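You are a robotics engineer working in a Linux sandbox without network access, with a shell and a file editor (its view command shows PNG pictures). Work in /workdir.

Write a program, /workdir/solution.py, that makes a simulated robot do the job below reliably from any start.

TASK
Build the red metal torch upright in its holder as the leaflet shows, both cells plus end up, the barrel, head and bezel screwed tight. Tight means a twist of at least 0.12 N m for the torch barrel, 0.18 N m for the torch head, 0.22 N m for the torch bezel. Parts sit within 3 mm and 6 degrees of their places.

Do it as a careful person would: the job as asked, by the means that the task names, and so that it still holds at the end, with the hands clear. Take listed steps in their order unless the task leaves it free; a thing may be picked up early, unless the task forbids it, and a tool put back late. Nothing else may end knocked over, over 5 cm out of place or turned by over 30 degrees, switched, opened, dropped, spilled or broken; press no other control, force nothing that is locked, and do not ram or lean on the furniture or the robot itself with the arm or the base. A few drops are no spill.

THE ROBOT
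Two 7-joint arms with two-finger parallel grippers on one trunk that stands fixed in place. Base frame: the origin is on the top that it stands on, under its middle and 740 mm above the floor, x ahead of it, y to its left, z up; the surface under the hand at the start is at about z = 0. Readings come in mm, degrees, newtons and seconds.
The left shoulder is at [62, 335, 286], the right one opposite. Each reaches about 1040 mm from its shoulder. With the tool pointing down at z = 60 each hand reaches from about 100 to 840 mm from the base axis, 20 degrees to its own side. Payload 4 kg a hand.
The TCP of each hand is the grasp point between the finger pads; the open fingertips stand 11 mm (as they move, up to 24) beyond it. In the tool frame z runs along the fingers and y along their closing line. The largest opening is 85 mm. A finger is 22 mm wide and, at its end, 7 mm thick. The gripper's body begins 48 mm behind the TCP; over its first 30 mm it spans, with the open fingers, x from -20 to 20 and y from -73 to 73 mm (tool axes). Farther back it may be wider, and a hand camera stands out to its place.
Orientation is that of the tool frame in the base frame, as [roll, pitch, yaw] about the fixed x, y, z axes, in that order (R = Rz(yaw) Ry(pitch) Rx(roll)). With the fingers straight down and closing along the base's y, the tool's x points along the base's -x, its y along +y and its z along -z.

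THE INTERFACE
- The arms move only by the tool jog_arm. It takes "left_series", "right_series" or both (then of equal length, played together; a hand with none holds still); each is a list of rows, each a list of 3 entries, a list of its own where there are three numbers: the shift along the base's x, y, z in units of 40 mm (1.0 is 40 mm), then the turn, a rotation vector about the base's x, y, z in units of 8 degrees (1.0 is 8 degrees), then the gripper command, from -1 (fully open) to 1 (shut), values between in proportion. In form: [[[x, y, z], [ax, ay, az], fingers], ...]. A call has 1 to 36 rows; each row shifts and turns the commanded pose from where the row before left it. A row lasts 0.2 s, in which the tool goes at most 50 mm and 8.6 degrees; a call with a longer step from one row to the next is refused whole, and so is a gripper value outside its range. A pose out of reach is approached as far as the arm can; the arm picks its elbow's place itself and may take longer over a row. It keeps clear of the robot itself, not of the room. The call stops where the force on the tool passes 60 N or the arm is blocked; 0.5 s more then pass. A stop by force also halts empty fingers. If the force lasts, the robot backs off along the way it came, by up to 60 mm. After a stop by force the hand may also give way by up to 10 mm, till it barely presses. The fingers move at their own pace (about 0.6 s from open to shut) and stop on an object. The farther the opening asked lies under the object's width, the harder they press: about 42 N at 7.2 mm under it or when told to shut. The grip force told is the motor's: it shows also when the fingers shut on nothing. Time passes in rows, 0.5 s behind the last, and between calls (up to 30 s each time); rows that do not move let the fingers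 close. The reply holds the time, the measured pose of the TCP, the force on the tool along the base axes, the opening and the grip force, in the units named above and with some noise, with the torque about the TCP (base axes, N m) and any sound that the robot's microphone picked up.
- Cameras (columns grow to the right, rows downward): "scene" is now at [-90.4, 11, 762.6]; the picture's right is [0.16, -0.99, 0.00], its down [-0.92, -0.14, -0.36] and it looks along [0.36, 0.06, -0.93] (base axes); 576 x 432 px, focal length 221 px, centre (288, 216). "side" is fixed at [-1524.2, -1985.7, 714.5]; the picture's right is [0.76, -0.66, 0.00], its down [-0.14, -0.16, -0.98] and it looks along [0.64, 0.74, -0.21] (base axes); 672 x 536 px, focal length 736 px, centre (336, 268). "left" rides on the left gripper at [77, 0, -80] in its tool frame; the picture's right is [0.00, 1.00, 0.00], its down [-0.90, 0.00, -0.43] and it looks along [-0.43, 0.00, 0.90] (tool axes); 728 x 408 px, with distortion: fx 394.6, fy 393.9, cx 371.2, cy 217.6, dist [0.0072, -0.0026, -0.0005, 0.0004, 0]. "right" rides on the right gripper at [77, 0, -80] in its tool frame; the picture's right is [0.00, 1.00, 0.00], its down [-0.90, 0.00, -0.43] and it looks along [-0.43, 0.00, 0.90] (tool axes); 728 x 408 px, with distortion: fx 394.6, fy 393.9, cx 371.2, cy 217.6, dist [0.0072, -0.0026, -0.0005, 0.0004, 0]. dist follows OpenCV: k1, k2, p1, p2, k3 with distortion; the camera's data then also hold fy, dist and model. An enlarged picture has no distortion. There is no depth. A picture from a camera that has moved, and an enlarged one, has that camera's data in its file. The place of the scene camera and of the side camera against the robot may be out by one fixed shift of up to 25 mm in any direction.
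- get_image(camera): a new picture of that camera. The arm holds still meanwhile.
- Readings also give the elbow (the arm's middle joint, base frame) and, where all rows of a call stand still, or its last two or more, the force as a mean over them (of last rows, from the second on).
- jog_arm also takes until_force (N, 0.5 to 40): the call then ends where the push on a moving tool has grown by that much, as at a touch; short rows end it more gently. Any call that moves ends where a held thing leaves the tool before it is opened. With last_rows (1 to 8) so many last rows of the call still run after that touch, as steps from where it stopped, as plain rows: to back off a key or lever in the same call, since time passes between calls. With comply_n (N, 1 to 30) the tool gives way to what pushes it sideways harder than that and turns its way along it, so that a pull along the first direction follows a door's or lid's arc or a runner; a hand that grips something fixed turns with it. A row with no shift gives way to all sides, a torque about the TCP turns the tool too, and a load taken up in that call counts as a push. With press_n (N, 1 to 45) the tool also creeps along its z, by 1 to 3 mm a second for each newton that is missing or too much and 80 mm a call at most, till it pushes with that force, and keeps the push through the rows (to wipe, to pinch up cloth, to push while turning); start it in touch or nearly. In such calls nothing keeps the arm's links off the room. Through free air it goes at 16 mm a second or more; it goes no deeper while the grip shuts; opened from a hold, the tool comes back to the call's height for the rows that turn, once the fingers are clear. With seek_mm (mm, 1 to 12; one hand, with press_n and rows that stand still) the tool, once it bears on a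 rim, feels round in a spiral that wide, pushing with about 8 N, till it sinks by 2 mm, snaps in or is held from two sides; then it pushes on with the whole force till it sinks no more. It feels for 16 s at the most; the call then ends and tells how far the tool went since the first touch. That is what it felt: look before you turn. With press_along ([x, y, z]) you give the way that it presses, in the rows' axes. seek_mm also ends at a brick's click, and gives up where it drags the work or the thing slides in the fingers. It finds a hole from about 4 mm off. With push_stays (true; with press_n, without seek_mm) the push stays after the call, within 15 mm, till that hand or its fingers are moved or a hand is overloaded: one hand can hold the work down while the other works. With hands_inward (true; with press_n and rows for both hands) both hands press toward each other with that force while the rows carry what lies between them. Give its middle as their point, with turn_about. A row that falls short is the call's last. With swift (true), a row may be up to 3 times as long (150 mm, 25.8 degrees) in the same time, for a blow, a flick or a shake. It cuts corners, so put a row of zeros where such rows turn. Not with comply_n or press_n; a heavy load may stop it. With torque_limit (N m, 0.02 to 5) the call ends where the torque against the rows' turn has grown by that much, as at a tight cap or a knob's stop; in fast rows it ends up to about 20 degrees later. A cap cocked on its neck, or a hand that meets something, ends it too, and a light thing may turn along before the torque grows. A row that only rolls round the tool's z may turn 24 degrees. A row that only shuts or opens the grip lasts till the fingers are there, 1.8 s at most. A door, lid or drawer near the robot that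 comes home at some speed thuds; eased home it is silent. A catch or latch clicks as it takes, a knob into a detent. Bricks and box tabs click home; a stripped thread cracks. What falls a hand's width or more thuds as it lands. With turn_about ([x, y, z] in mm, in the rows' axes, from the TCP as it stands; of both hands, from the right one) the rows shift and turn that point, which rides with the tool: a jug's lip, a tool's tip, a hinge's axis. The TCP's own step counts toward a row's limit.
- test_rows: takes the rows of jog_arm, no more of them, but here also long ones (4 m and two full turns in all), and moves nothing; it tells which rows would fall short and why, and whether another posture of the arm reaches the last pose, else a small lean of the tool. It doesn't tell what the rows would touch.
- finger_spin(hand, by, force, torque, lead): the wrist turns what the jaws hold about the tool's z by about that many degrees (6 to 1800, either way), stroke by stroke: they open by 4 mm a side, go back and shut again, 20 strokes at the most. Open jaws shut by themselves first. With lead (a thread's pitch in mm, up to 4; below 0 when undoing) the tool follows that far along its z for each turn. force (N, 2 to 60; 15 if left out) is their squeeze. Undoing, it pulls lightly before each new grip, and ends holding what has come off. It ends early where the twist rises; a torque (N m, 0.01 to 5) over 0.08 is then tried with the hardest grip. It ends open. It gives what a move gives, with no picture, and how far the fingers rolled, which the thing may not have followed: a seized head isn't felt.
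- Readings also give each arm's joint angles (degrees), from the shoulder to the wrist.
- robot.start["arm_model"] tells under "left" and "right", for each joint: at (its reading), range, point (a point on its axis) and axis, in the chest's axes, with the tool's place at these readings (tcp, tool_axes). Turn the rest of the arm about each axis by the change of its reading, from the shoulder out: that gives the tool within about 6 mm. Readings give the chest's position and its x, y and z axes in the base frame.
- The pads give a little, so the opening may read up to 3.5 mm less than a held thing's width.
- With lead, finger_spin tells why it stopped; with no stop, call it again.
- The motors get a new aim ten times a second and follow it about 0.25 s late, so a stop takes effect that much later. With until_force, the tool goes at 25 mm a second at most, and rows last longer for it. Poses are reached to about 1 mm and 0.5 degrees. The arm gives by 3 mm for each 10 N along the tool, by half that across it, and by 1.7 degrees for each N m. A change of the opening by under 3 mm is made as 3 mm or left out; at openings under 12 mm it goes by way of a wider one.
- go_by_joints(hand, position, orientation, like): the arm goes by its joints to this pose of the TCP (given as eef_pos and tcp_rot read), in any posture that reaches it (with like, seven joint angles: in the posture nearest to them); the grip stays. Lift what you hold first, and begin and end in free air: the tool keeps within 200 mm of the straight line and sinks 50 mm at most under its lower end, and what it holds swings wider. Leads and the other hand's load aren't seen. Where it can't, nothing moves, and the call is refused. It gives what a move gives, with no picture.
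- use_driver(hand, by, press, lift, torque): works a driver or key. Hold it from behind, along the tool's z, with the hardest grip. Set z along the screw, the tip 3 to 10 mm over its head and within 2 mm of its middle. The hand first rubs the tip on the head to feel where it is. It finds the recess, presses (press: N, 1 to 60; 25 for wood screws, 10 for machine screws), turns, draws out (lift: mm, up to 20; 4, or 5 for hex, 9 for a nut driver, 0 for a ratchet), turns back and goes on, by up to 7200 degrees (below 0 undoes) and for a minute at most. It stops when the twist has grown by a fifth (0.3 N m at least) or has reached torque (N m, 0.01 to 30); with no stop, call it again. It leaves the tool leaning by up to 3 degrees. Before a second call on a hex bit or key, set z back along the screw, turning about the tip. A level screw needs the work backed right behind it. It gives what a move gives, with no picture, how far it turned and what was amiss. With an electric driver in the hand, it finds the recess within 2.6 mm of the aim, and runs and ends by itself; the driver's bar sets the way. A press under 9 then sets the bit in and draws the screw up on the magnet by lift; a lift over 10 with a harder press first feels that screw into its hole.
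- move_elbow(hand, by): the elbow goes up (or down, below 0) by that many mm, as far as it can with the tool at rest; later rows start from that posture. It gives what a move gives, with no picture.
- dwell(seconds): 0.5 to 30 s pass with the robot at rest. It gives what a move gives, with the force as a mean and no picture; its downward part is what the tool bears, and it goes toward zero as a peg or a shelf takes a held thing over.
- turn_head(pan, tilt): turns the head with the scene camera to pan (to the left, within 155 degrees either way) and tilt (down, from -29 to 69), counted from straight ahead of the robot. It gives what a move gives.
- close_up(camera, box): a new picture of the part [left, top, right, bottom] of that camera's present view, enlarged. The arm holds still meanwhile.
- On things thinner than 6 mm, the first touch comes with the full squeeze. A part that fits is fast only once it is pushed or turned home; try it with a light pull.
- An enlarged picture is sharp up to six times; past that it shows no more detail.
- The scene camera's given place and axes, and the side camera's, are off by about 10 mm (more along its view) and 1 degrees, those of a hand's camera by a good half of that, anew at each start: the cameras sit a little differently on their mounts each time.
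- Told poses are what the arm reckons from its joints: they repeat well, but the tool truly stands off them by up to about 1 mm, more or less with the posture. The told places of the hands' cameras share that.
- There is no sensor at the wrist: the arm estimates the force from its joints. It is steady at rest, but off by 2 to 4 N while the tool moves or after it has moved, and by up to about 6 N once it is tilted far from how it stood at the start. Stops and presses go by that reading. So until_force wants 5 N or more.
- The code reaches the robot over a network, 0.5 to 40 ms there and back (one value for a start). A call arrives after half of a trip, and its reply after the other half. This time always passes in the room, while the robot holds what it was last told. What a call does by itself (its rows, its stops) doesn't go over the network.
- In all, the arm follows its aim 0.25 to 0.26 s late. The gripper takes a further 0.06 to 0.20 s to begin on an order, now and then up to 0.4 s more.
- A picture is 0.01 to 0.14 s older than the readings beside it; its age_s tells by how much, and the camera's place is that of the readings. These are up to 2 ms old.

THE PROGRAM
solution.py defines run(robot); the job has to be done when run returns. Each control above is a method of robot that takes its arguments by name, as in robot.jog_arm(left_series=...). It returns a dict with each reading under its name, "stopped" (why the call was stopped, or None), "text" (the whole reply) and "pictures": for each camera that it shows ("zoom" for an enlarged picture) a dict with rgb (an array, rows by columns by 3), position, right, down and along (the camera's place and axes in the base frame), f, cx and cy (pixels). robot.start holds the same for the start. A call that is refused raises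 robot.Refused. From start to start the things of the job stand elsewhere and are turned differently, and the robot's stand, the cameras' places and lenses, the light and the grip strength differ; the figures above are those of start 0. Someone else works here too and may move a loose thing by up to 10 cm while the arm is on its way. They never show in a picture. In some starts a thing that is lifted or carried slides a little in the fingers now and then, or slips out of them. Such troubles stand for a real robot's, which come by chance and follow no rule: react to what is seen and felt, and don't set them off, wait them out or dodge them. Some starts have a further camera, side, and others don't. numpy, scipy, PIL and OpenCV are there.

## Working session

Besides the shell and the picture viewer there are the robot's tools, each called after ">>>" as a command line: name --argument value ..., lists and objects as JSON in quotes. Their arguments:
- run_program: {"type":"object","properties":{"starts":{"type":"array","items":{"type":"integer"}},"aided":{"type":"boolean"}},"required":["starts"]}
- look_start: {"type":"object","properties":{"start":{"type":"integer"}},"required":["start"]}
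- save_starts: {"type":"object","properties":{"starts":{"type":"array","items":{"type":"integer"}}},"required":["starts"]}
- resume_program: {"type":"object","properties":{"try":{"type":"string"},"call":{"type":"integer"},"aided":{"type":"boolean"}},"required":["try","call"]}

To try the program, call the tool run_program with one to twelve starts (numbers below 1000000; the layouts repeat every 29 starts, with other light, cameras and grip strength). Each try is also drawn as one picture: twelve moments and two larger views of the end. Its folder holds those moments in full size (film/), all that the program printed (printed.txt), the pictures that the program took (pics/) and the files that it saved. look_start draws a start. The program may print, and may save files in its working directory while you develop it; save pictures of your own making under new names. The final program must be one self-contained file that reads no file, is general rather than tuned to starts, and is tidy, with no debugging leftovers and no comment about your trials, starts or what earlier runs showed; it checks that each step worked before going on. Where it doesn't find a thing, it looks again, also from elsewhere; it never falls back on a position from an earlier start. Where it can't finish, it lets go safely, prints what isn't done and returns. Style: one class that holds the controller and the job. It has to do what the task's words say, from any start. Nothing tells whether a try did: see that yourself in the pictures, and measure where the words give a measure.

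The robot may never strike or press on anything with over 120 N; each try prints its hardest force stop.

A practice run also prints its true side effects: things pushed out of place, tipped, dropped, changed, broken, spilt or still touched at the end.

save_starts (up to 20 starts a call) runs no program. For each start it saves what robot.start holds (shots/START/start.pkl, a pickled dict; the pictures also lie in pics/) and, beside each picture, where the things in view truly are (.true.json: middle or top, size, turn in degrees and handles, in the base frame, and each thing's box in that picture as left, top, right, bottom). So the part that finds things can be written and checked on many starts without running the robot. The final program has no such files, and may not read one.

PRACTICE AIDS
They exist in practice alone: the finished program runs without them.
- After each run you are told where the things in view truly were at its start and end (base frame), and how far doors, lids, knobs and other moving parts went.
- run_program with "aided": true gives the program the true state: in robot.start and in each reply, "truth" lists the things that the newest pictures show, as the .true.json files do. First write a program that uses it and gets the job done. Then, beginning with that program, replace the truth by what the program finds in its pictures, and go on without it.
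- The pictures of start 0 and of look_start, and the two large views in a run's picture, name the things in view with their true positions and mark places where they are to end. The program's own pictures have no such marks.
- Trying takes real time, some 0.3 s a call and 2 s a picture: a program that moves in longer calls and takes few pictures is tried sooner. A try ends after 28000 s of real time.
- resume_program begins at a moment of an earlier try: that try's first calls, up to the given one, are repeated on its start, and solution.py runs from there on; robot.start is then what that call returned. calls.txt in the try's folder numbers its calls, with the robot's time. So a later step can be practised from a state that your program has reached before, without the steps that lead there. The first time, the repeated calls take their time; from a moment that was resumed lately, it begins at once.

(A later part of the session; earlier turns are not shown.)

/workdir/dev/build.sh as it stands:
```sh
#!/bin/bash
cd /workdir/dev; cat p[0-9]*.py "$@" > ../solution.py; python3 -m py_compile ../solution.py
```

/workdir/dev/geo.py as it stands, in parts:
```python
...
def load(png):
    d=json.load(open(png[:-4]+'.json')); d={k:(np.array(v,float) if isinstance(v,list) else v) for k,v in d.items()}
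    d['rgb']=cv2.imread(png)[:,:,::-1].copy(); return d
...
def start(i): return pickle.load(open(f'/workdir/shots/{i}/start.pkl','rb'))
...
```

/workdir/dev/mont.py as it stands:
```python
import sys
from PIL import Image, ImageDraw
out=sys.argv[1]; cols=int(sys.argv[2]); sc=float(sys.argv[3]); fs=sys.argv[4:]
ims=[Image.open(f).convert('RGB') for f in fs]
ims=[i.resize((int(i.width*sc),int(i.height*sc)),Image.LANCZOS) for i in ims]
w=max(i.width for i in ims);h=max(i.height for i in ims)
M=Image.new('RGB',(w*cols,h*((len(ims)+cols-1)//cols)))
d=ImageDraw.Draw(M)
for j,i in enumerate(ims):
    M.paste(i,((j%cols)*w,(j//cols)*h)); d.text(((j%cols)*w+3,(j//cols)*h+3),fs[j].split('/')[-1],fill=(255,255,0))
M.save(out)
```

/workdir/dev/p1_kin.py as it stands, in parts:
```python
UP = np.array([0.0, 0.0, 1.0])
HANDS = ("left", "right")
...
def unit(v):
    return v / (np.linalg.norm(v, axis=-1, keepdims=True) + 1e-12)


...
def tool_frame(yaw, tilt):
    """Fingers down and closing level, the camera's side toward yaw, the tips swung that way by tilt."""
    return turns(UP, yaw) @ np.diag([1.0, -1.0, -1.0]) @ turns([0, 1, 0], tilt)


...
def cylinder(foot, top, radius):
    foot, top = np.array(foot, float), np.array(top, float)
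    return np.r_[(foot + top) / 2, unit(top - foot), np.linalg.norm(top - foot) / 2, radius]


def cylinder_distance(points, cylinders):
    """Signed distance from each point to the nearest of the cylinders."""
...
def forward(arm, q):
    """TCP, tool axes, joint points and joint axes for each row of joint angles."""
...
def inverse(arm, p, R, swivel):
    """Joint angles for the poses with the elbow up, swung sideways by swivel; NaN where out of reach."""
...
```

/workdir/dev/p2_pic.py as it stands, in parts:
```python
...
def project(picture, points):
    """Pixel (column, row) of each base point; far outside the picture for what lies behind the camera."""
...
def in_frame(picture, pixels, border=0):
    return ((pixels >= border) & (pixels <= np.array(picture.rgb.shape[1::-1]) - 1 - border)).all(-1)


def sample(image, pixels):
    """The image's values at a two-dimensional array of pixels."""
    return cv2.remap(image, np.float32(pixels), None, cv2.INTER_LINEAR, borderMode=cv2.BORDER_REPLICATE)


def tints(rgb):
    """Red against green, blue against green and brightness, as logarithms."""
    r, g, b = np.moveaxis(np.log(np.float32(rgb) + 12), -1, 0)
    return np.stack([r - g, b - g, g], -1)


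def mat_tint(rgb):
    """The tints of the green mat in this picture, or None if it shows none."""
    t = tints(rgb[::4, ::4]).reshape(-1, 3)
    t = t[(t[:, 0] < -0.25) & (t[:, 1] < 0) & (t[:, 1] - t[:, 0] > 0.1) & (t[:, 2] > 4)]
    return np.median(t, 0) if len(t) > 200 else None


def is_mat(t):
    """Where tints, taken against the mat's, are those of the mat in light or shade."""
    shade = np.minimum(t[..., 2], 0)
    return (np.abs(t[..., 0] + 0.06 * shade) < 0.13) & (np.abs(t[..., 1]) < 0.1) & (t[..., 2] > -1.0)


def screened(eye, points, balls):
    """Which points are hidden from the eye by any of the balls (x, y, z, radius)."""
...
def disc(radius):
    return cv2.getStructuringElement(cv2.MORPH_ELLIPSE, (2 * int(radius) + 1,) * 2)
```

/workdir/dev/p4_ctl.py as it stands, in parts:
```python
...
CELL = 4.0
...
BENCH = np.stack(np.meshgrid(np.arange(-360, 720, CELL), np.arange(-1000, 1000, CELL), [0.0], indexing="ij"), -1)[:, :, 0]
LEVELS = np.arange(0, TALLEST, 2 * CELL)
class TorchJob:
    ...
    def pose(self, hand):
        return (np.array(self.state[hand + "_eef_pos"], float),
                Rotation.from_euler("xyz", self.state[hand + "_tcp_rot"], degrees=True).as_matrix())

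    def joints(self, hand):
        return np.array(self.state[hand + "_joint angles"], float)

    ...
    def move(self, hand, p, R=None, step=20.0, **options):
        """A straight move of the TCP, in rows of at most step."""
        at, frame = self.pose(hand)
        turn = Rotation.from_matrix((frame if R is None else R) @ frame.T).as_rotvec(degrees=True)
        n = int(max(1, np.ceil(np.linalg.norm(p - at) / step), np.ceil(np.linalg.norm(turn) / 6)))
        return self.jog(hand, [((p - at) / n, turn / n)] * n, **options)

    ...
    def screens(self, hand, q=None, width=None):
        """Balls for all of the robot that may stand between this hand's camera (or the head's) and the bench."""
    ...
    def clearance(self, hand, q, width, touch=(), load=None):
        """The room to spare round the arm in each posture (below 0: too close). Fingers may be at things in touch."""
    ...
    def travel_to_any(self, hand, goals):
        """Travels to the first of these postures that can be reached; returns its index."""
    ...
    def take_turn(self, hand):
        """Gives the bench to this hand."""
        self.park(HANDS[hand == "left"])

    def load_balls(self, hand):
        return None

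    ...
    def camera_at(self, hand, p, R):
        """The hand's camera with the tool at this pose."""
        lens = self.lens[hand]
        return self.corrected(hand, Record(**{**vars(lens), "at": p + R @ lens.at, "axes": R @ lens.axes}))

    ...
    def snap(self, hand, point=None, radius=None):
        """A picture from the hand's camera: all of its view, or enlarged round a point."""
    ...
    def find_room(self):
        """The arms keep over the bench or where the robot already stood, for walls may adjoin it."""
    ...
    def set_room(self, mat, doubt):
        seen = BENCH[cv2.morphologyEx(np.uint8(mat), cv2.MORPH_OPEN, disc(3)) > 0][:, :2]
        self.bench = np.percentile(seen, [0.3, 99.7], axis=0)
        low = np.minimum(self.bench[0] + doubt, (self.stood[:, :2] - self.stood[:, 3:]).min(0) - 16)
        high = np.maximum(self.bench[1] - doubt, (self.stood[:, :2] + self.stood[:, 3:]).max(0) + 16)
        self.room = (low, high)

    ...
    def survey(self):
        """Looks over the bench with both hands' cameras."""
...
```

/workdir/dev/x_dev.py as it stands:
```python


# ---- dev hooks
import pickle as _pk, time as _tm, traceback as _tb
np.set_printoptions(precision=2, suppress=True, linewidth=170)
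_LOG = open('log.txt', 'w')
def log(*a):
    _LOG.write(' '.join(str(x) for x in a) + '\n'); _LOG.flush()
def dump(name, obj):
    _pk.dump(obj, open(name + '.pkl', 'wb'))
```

```bash
cd /workdir; ls runs; tail -n 5 runs/00[789]*/log.txt; ls runs/007*
```

```text
003_start0
004_start0
005_start0
006_start0
007_start14
007_start2
007_start8
==> runs/007_start14/log.txt <==
room (array([-251., -753.]), array([622.95, 729.  ])) [[-256. -768.]
 [ 444.  744.]]
11 80.3 59.475494623184204 1.237866244

==> runs/007_start2/log.txt <==
room (array([-251., -985.]), array([605.  , 435.63])) [[  -60. -1000.]
 [  620.   408.]]
7 63.3 43.319419860839844 1.039176855

==> runs/007_start8/log.txt <==
room (array([-251., -657.]), array([609., 821.])) [[ -72. -672.]
 [ 624.  836.]]
10 64.7 46.34808802604675 1.117863821
runs/007_start14:
calls.txt
film
film.png
log.txt
pics
printed.txt
solution.py
views.pkl

runs/007_start2:
calls.txt
film
film.png
log.txt
pics
printed.txt
solution.py
views.pkl

runs/007_start8:
calls.txt
film
film.png
log.txt
pics
printed.txt
solution.py
views.pkl
```

```bash
cd /workdir; python3 dev/mont.py /tmp/a.png 4 0.62 $(ls runs/007_start14/pics/*.png | grep -v /000 | grep -v scene) $(ls runs/007_start8/pics/*.png | grep -v /000 | grep -v scene | head -9)
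```

```text
(no output)
```

View /tmp/a.png

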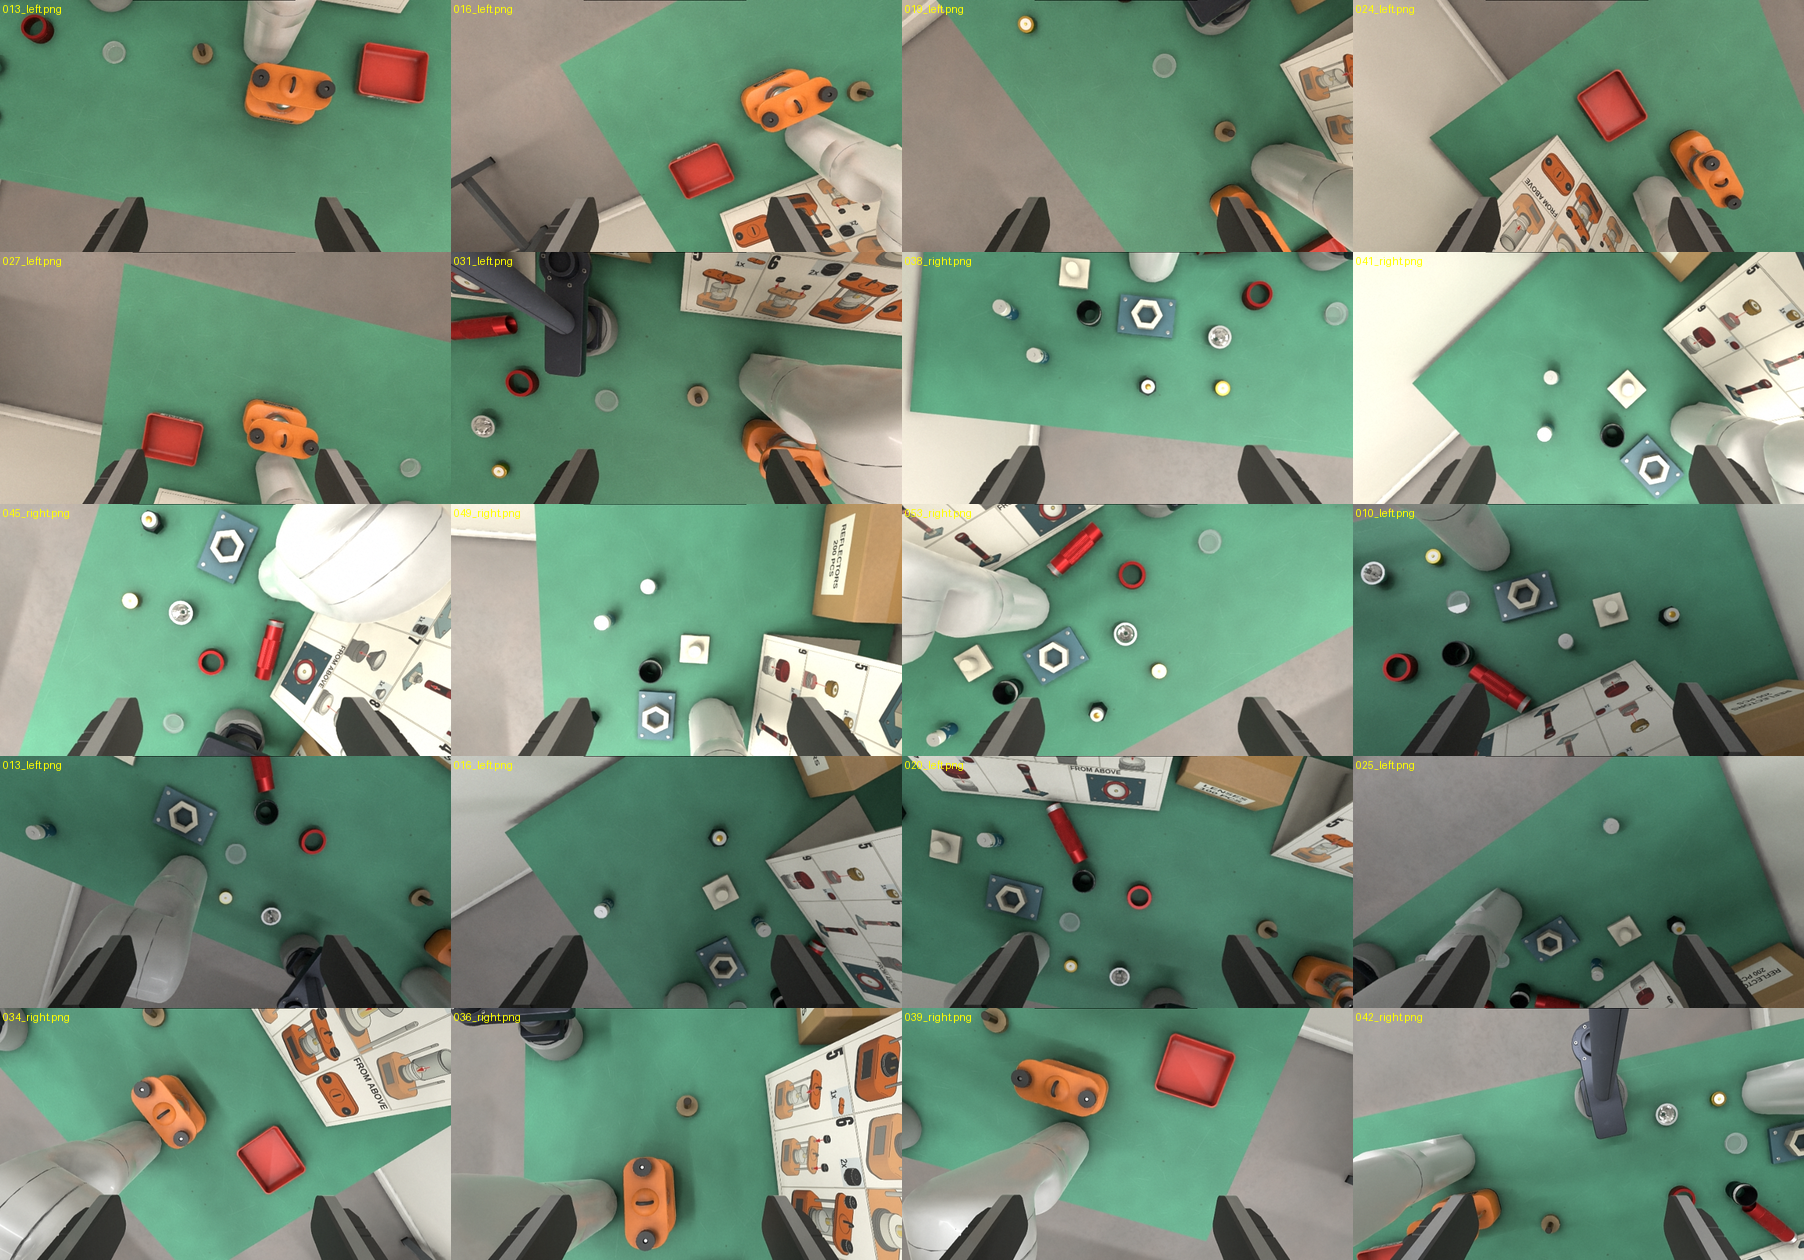

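```bash
cd /workdir; cat >> dev/p4_ctl.py <<'E'

    def bench_view(self, picture):
        """For each cell of the bench: whether the picture shows it, and whether as bare mat."""
        pixels, tint = project(picture, BENCH), mat_tint(picture.rgb)
        shown = in_frame(picture, pixels, 3) & (tint is not None)
        shown[shown] = ~screened(picture.at, BENCH[shown], picture.screens + [0, 0, 0, 3])
        return shown, shown & is_mat(sample(tints(picture.rgb) - (0 if tint is None else tint), pixels))

    def map_bulk(self):
        """Carves the room that bulky things take up: every ray that ends on the mat or on a small thing is free."""
        free = np.zeros(BENCH.shape[:2] + (len(LEVELS) + 1,), bool)
        free[..., -1] = True
        mat = np.zeros(BENCH.shape[:2], bool)
        for picture in self.views:
            shown, bare = self.bench_view(picture)
            mat |= bare
            bulky = cv2.dilate(cv2.morphologyEx(np.uint8(~bare), cv2.MORPH_OPEN, disc(42 / CELL)), disc(20 / CELL))
            through = cv2.erode(np.uint8(bare | (shown & (bulky == 0))), disc(1))
            eye = (picture.at - BENCH[0, 0])[1::-1] / CELL
            for k, z in enumerate(LEVELS[LEVELS < picture.at[2] - 60]):
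                scale = 1 - z / picture.at[2]
                shrink = np.c_[scale * np.eye(2), (1 - scale) * eye]
                free[..., k] |= cv2.warpAffine(through, shrink, through.shape[::-1], flags=cv2.INTER_NEAREST) > 0
        self.set_room(mat, 0)
        inside = ((BENCH[..., :2] > self.bench[0] + 12) & (BENCH[..., :2] < self.bench[1] - 12)).all(-1)
        foot = inside & ~free[..., 0] & (cylinder_distance(BENCH + 20 * UP, self.fixed) > 25)
        self.foot = cv2.morphologyEx(np.uint8(foot), cv2.MORPH_OPEN, disc(24 / CELL))
        taken = ~free & (cv2.dilate(self.foot, disc(40 / CELL)) > 0)[..., None]
        self.bulk = np.float32(ndimage.distance_transform_edt(~taken, (CELL, CELL, 2 * CELL)))

    def vantages(self, hand, point, radius, distance, tilts=(-5, 35), count=400):
        """Clear postures, nearest first, from which the hand's camera has a free view of a ball round the point."""
        lens, width = self.lens[hand], self.width(hand)
        R = tool_frame(self.rng.uniform(-180, 180, count), self.rng.uniform(*tilts, count))
        sight = unit(np.c_[self.rng.uniform(-0.25, 0.25, count), self.rng.uniform(-0.25, 0.1, count), np.ones(count)])
        reach = self.rng.uniform(*distance, count)[:, None]
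        p = point - np.einsum("nij,nj->ni", R, lens.at + reach * sight @ lens.axes.T)
        q = inverse(self.arms[hand], p, R, self.rng.normal(0, 15, count))
        q = q[self.clearance(hand, q, width, load=self.load_balls(hand)) > 12]
        q = q[np.argsort(np.abs(q - self.joints(hand)).max(1))]
        return np.array([posture for posture in q if self.sees(hand, posture, width, point, radius)]).reshape(-1, 7)

    def sees(self, hand, q, width, point, radius):
        p, R, _, _ = forward(self.arms[hand], q)
        camera = self.camera_at(hand, p[0], R[0])
        rim = point + radius * np.array([(0, 0), (1, 0), (0, 1), (-1, 0), (0, -1)]) @ camera.axes[:, :2].T
        return in_frame(camera, project(camera, rim), 8).all() and not screened(
            camera.at, rim, self.screens(hand, q, width)).any()
E
cat > dev/x_dims.py <<'E'
def thing_cylinders(t): return t.cyl
def run(robot):
    j=TorchJob(robot); t0=_tm.time()
    T={}
    for t in robot.start['truth']:
        if t['size'][0]<60: T.setdefault(t['name'],[]).append(t)
    j.find_room()
    for h in HANDS: j.move(h,j.pose(h)[0]+90*UP,step=30)
    j.survey(); j.map_bulk()
    for n,l in T.items():
        for t in l:
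            x,y,_=t['centre']; j.things.append(Record(cyl=[cylinder((x,y,0),(x,y,t['foot_top_z'][1]),max(t['size'][:2])/2 if t['tilt']==0 else 60)]))
    T['holder']=[dict(centre=[176,-34,12],size=[110,80,20])]
    j.things.append(Record(cyl=[cylinder((176,-34,0),(176,-34,22),75)]))
    out=[]
    h='left'; j.take_turn(h)
    for n in ('tail cap','round cell','led holder','wide reflector','round lens','torch head','torch bezel','torch barrel','barrel peg','holder'):
        t=T[n][-1]; P=np.array(t['centre'],float); r=np.linalg.norm(t['size'][1:])/2+6
        used=[]
        for tilts,dist in ([((20,30),(150,170)),((-10,0),(170,200)),((-45,-35),(200,260))]*(3 if n=='led holder' else 1)):
            q=j.vantages(h,P,r,dist,tilts,1200)
            if not len(q): log(n,tilts,'none'); continue
            if n=='led holder' and used:
                X=forward(j.arms[h],q)[1][:,:,1]; q=q[np.argsort((X@np.array(used).T).max(1))]
            try: j.travel_to_any(h,q)
            except Setback as e: log(e); continue
            used.append(j.pose(h)[1][:,1])
            pic=j.snap(h,P,r); pic.name=n; pic.P=P; pic.t=t; pic.pose=j.pose(h); out.append(pic); log(n,tilts,len(q),j.state['clock'])
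    dump('views',j.views); dump('pics',out); dump('bulk',j.bulk)
E
dev/build.sh x_dev.py x_dims.py
```

```text
(no output)
```

>>> run_program --starts '[9]' --aided true

```text
start 9: the program ran to its end; ended at 272 s after 138 calls; force stops 0; side effects: none; picture: runs/008_start9/film.png
truly, at the start (base frame, mm): tail cap middle [98.0, 124.0, 16.0], turned -122.0 degrees; round cell middle [21.0, 101.0, 25.0], turned -99.0 degrees; round cell middle [111.0, 195.0, 25.0], turned -81.0 degrees; led holder middle [67.0, -210.0, 7.0], turned 50.0 degrees; wide reflector middle [264.0, -30.0, 12.0], turned -73.0 degrees; round lens middle [340.0, -226.0, 5.0], turned -134.0 degrees; torch barrel middle [277.0, 245.0, 16.0], turned -36.0 degrees; torch head middle [336.0, 132.0, 21.0], turned 150.0 degrees; torch bezel middle [264.0, -182.0, 10.0], turned -83.0 degrees; leaflet middle [492.0, -43.0, 133.0], turned -92.0 degrees; reflector carton middle [535.0, 315.0, 60.0], turned -88.0 degrees; barrel peg middle [245.0, 130.0, 14.0], turned -90.0 degrees; lens carton middle [540.0, -370.0, 45.0], turned -93.0 degrees
truly, at the end (base frame, mm): tail cap middle [98.0, 124.0, 16.0], turned -122.0 degrees; round cell middle [21.0, 101.0, 25.0], turned -99.0 degrees; round cell middle [111.0, 195.0, 25.0], turned -81.0 degrees; led holder middle [67.0, -210.0, 7.0], turned 50.0 degrees; wide reflector middle [271.0, -126.0, 12.0], turned -75.0 degrees; round lens middle [340.0, -226.0, 5.0], turned -134.0 degrees; torch barrel middle [277.0, 245.0, 16.0], turned -36.0 degrees; torch head middle [336.0, 132.0, 21.0], turned 150.0 degrees; torch bezel middle [264.0, -182.0, 10.0], turned -83.0 degrees; barrel peg middle [245.0, 130.0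, 14.0], turned -90.0 degrees; leaflet middle [492.0, -43.0, 133.0], turned -92.0 degrees
```

```bash
cd /workdir; cat runs/008*/log.txt | tr '\n' ';'; python3 dev/mont.py /tmp/a.png 6 0.42 runs/008*/pics/*zoom.png
```

```text
tail cap (20, 30) 124 67.2;tail cap (-10, 0) 287 69.8;tail cap (-45, -35) 220 76.8;round cell (20, 30) 238 85.0;round cell (-10, 0) 1 94.4;round cell (-45, -35) 279 97.0;led holder (20, 30) 296 102.2;led holder (-10, 0) 172 111.2;led holder (-45, -35) 153 118.8;led holder (20, 30) 284 130.1;led holder (-10, 0) 185 133.9;led holder (-45, -35) 170 146.0;led holder (20, 30) 299 153.4;led holder (-10, 0) 179 162.1;led holder (-45, -35) 170 169.0;wide reflector (20, 30) 544 174.7;wide reflector (-10, 0) 746 177.7;wide reflector (-45, -35) 90 180.4;round lens (20, 30) 31 186.4;round lens (-10, 0) none;round lens (-45, -35) 141 193.1;torch head (20, 30) 122 200.5;torch head (-10, 0) 36 203.4;torch head (-45, -35) 170 209.8;torch bezel (20, 30) 377 214.7;torch bezel (-10, 0) 466 218.6;torch bezel (-45, -35) 148 221.1;torch barrel (20, 30) 34 229.5;torch barrel (-10, 0) 282 233.6;torch barrel (-45, -35) 169 238.7;barrel peg (20, 30) 252 245.7;barrel peg (-10, 0) 978 248.9;barrel peg (-45, -35) 187 256.5;holder (20, 30) 299 262.5;holder (-10, 0) 930 265.8;holder (-45, -35) 99 272.2;
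```

View /tmp/a.png

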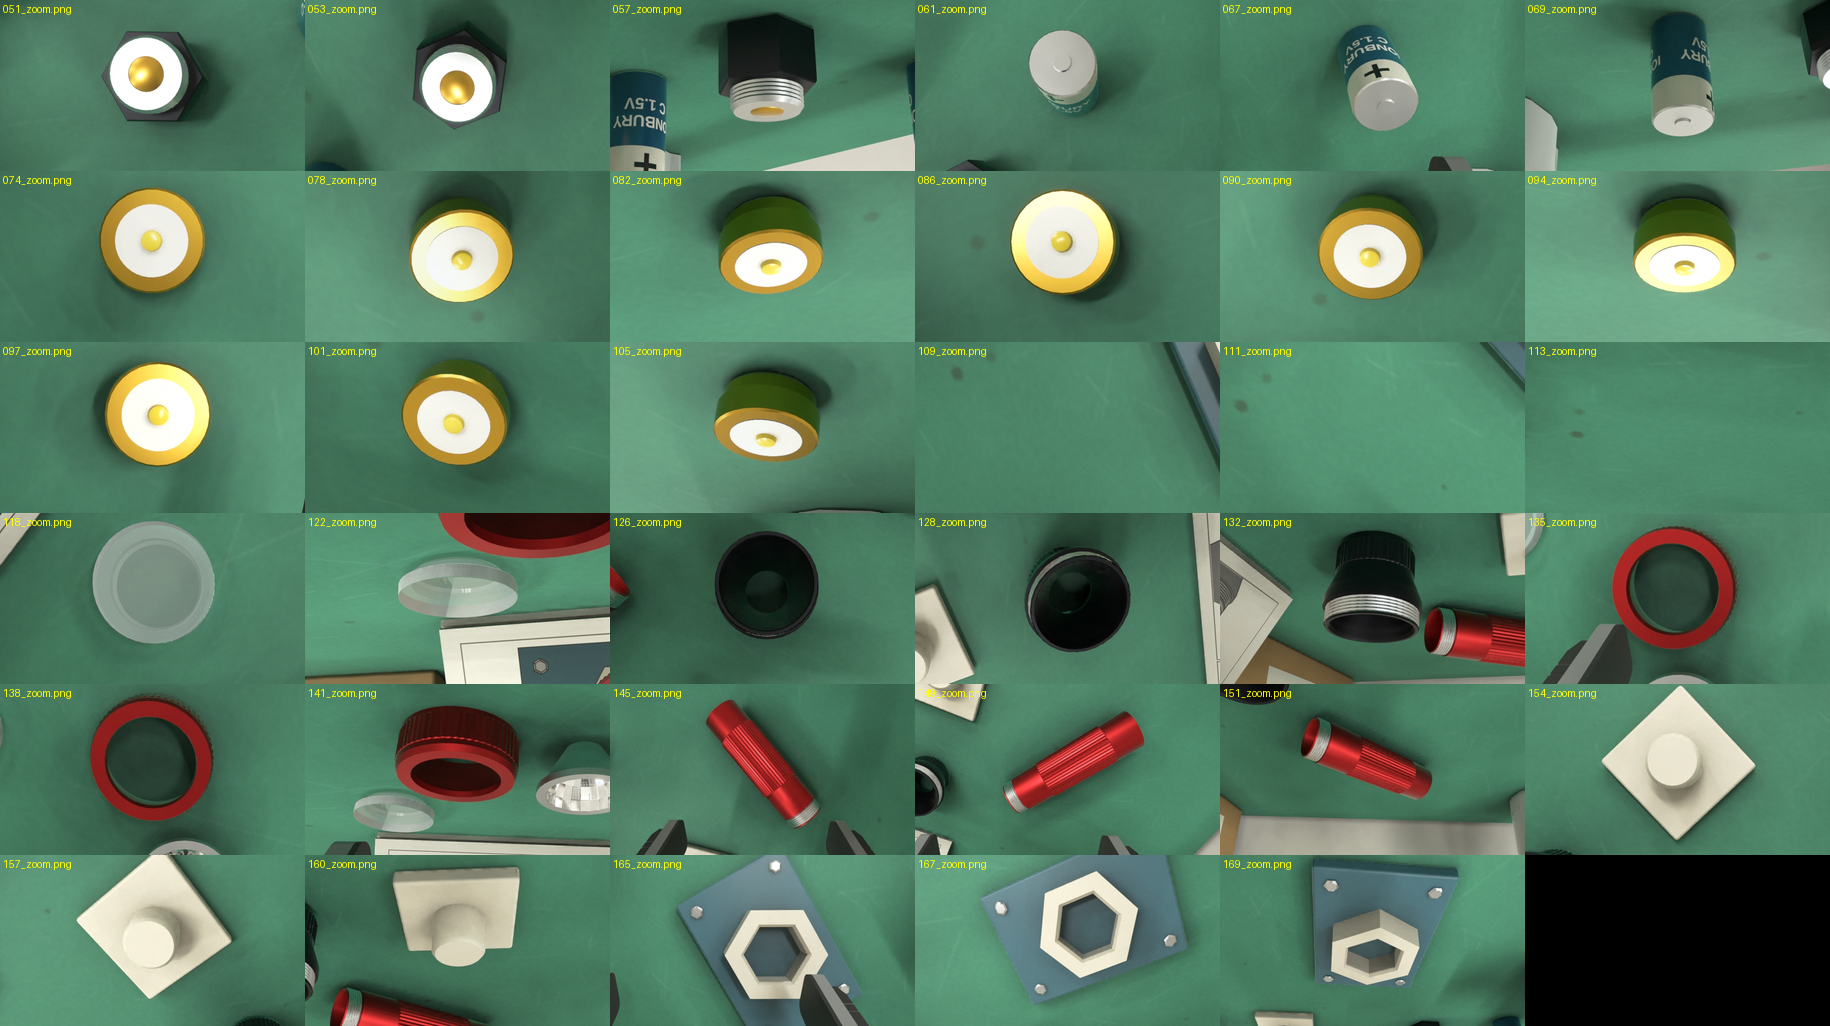

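```bash
cd /workdir; cat > dev/lib.py <<'E'
import glob, pickle, sys, time
for f in sorted(glob.glob('/workdir/dev/p[0-9]*.py')): exec(compile(open(f).read(),f,'exec'))
np.set_printoptions(precision=2, suppress=True, linewidth=170)
def corrected(told,c): return Record(**{**vars(told),'told':told,'at':told.at+told.axes@c[:3],'axes':told.axes@Rotation.from_rotvec(c[3:],degrees=True).as_matrix()})
def recorrect(p,c):
    q=Record(**vars(p)); k=corrected(p.told,np.array(c,float)); q.at=k.at;q.axes=k.axes; return q
def back(p,uv,z):
    d=np.c_[(uv-p.centre)/p.focal,np.ones(len(uv))]@p.axes.T
    return p.at+d*((z-p.at[2])/d[:,2:])
def hcat(ims,f,cols=None):
    cols=cols or len(ims); H=max(i.shape[0] for i in ims);W=max(i.shape[1] for i in ims)
    ims=[np.pad(i,((0,H-i.shape[0]+2),(0,W-i.shape[1]+2),(0,0))) for i in ims]
    while len(ims)%cols: ims.append(ims[0]*0)
    cv2.imwrite(f,np.vstack([np.hstack(ims[k:k+cols]) for k in range(0,len(ims),cols)])[:,:,::-1])
def plane(p,O,U,V,ur,vr,s,g=5,gamma=.6):
    O,U,V=map(lambda a:np.array(a,float),(O,U,V))
    u,v=np.meshgrid(np.arange(ur[0],ur[1],s),np.arange(vr[1],vr[0],-s))
    im=sample(p.rgb,project(p,O+u[...,None]*U+v[...,None]*V))
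    im=(255*(im/255.)**gamma).astype(np.uint8); ov=im.copy()
    for a in np.arange(np.ceil(ur[0]/g)*g,ur[1],g): x=int(round((a-ur[0])/s)); cv2.line(ov,(x,0),(x,im.shape[0]),(255,0,255),1)
    for a in np.arange(np.ceil(vr[0]/g)*g,vr[1],g): y=int(round((vr[1]-a)/s)); cv2.line(ov,(0,y),(im.shape[1],y),(255,0,255),1)
    im=cv2.addWeighted(im,.7,ov,.3,0)
    for a in np.arange(np.ceil(ur[0]/g/2)*g*2,ur[1],g*2): cv2.putText(im,'%d'%a,(int((a-ur[0])/s)-8,10),0,.35,(255,255,0))
    for a in np.arange(np.ceil(vr[0]/g/2)*g*2,vr[1],g*2): cv2.putText(im,'%d'%a,(0,int((vr[1]-a)/s)+3),0,.35,(255,255,0))
    return im
E
python3 - <<'E'
exec(open('dev/lib.py').read())
pics=pickle.load(open('runs/008_start9/pics.pkl','rb'))
L=[p for p in pics if p.name=='led holder']
cont=[]
for p in L:
    b=cv2.GaussianBlur(np.float32(p.rgb),(0,0),1)
    m=np.uint8((b[...,2]>0.83*b[...,0])&(b[...,0]>170))
    m=cv2.morphologyEx(m,cv2.MORPH_OPEN,disc(3))
    c=max(cv2.findContours(m,cv2.RETR_EXTERNAL,cv2.CHAIN_APPROX_NONE)[0],key=cv2.contourArea)[:,0].astype(float)
    cont.append(c[np.linspace(0,len(c)-1,100).astype(int)])
def res(x,off=False):
    r=[]
    for k,(p,c) in enumerate(zip(L,cont)):
        P=back(recorrect(p,x[:6]),c,x[8])[:,:2]-x[6:8]
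        if off: print(k,(P.max(0)+P.min(0))/2,np.linalg.norm(P,axis=1).mean().round(2))
        r.append(np.linalg.norm(P,axis=1)-x[9])
    return np.concatenate(r)
s=least_squares(res,[0,0,0,0,0,0,67,-210,12,10],loss='soft_l1',f_scale=.1);print(s.x,np.std(s.fun));res(s.x,True)
E
```

```text
[   2.96    3.23   -2.94   -0.11   -0.9     0.1    65.94 -210.21   14.42    9.97] 0.9181351690152468
0 [0.02 0.01] 9.95
1 [-1.33  1.37] 11.21
2 [-0.07  0.14] 9.92
3 [-1.6   0.38] 11.19
4 [ 0.02 -0.04] 9.92
5 [1.13 0.02] 10.07
6 [0.03 0.07] 9.9
7 [-0.39 -0.11] 9.93
8 [ 0.06 -0.2 ] 9.97
```

```bash
cd /workdir; cat > /tmp/cal.py <<'E'
exec(open('dev/lib.py').read())
pics=pickle.load(open('runs/008_start9/pics.pkl','rb'))
L=[p for p in pics if p.name=='led holder']
def edge_pts(p,c,z,r,w=.8):
    a=np.linspace(0,2*np.pi,90,endpoint=False); t=np.linspace(-w,w,41)
    P=np.stack([c[0]+np.cos(a)[:,None]*(r+t),c[1]+np.sin(a)[:,None]*(r+t),np.full((90,41),z)],-1)
    uv=project(p,P); v=sample(cv2.GaussianBlur(np.float32(p.rgb),(0,0),1),uv)[...,2]
    g=-(v[:,2:]-v[:,:-2]); k=g.argmax(1)+1; ok=g.max(1)>6
    return uv[np.arange(90),k][ok]
x=np.array([2.96,3.23,-2.94,-0.11,-0.9,0.1,65.94,-210.21,14.42,9.97])
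for it in range(3):
    cont=[edge_pts(recorrect(p,x[:6]),x[6:8],x[8],x[9]) for p in L]
    def res(x,off=False):
        r=[]
        for k,(p,c) in enumerate(zip(L,cont)):
            P=back(recorrect(p,x[:6]),c,x[8])[:,:2]-x[6:8]
            if off: s=least_squares(lambda y:np.linalg.norm(P-y[:2],axis=1)-y[2],[0,0,10],loss='soft_l1',f_scale=.05); print(k,len(P),s.x,p.pose[0])
            r.append(np.linalg.norm(P,axis=1)-x[9])
        return np.concatenate(r)
    s=least_squares(res,x,loss='soft_l1',f_scale=.05);x=s.x
print(x,np.std(s.fun));res(x,True)
E
python3 /tmp/cal.py
```

```text
[   2.16    4.82   -2.25    0.57   -0.65   -0.05   66.1  -210.37   13.2    10.1 ] 0.26591509445295536
0 90 [ 0.04 -0.04 10.14] [  72.8 -172.6   55. ]
1 75 [ 0.41 -0.53 10.  ] [  48.9 -204.2   91.9]
2 90 [-0.06  0.08  9.99] [ 146.9 -213.2  135.3]
3 64 [ 0.09  0.09 10.12] [ 115.3 -187.9   52.3]
4 90 [-0.17  0.13 10.06] [  77.2 -192.    94. ]
5 65 [ 1.03  0.06 10.  ] [ 147.2 -185.2  132.5]
6 90 [ 0.03  0.09 10.08] [  75.6 -188.5   61.9]
7 90 [-0.25 -0.05 10.07] [  48.6 -173.1  102.6]
8 90 [-0.04 -0.3  10.01] [ 130.1 -132.4  113.8]
```

```bash
cd /workdir; cat > /tmp/side.py <<'E'
exec(open('dev/lib.py').read())
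pics=pickle.load(open('runs/008_start9/pics.pkl','rb'))
c=[2.4,4.4,-2.4,0.4,-0.7,0]
ims=[]
def side(p,C,ur,vr,s):
    p=recorrect(p,c); d=unit((p.at-np.r_[C,0])*[1,1,0]); U=np.cross(UP,d)
    return plane(p,np.r_[C,0],U,UP,ur,vr,s)
by=lambda n:[p for p in pics if p.name==n]
ims=[side(by('tail cap')[2],[98,124],(-22,22),(-10,44),.1),side(by('round cell')[2],[111,195],(-22,22),(0,54),.1),side(by('led holder')[2],[66.5,-210],(-22,22),(-15,30),.1),
side(by('round lens')[1],[340,-226],(-27,27),(-15,30),.11),side(by('torch head')[2],[336,132],(-27,27),(-5,55),.11),side(by('torch bezel')[2],[264,-182],(-27,27),(-15,40),.11),side(by('torch bezel')[2],[271,-126],(-27,27),(-15,40),.11),side(by('barrel peg')[2],[245,130],(-27,27),(-10,45),.11)]
hcat(ims,'/tmp/a.png',4)
E
python3 /tmp/side.py
```

```text
(no output)
```

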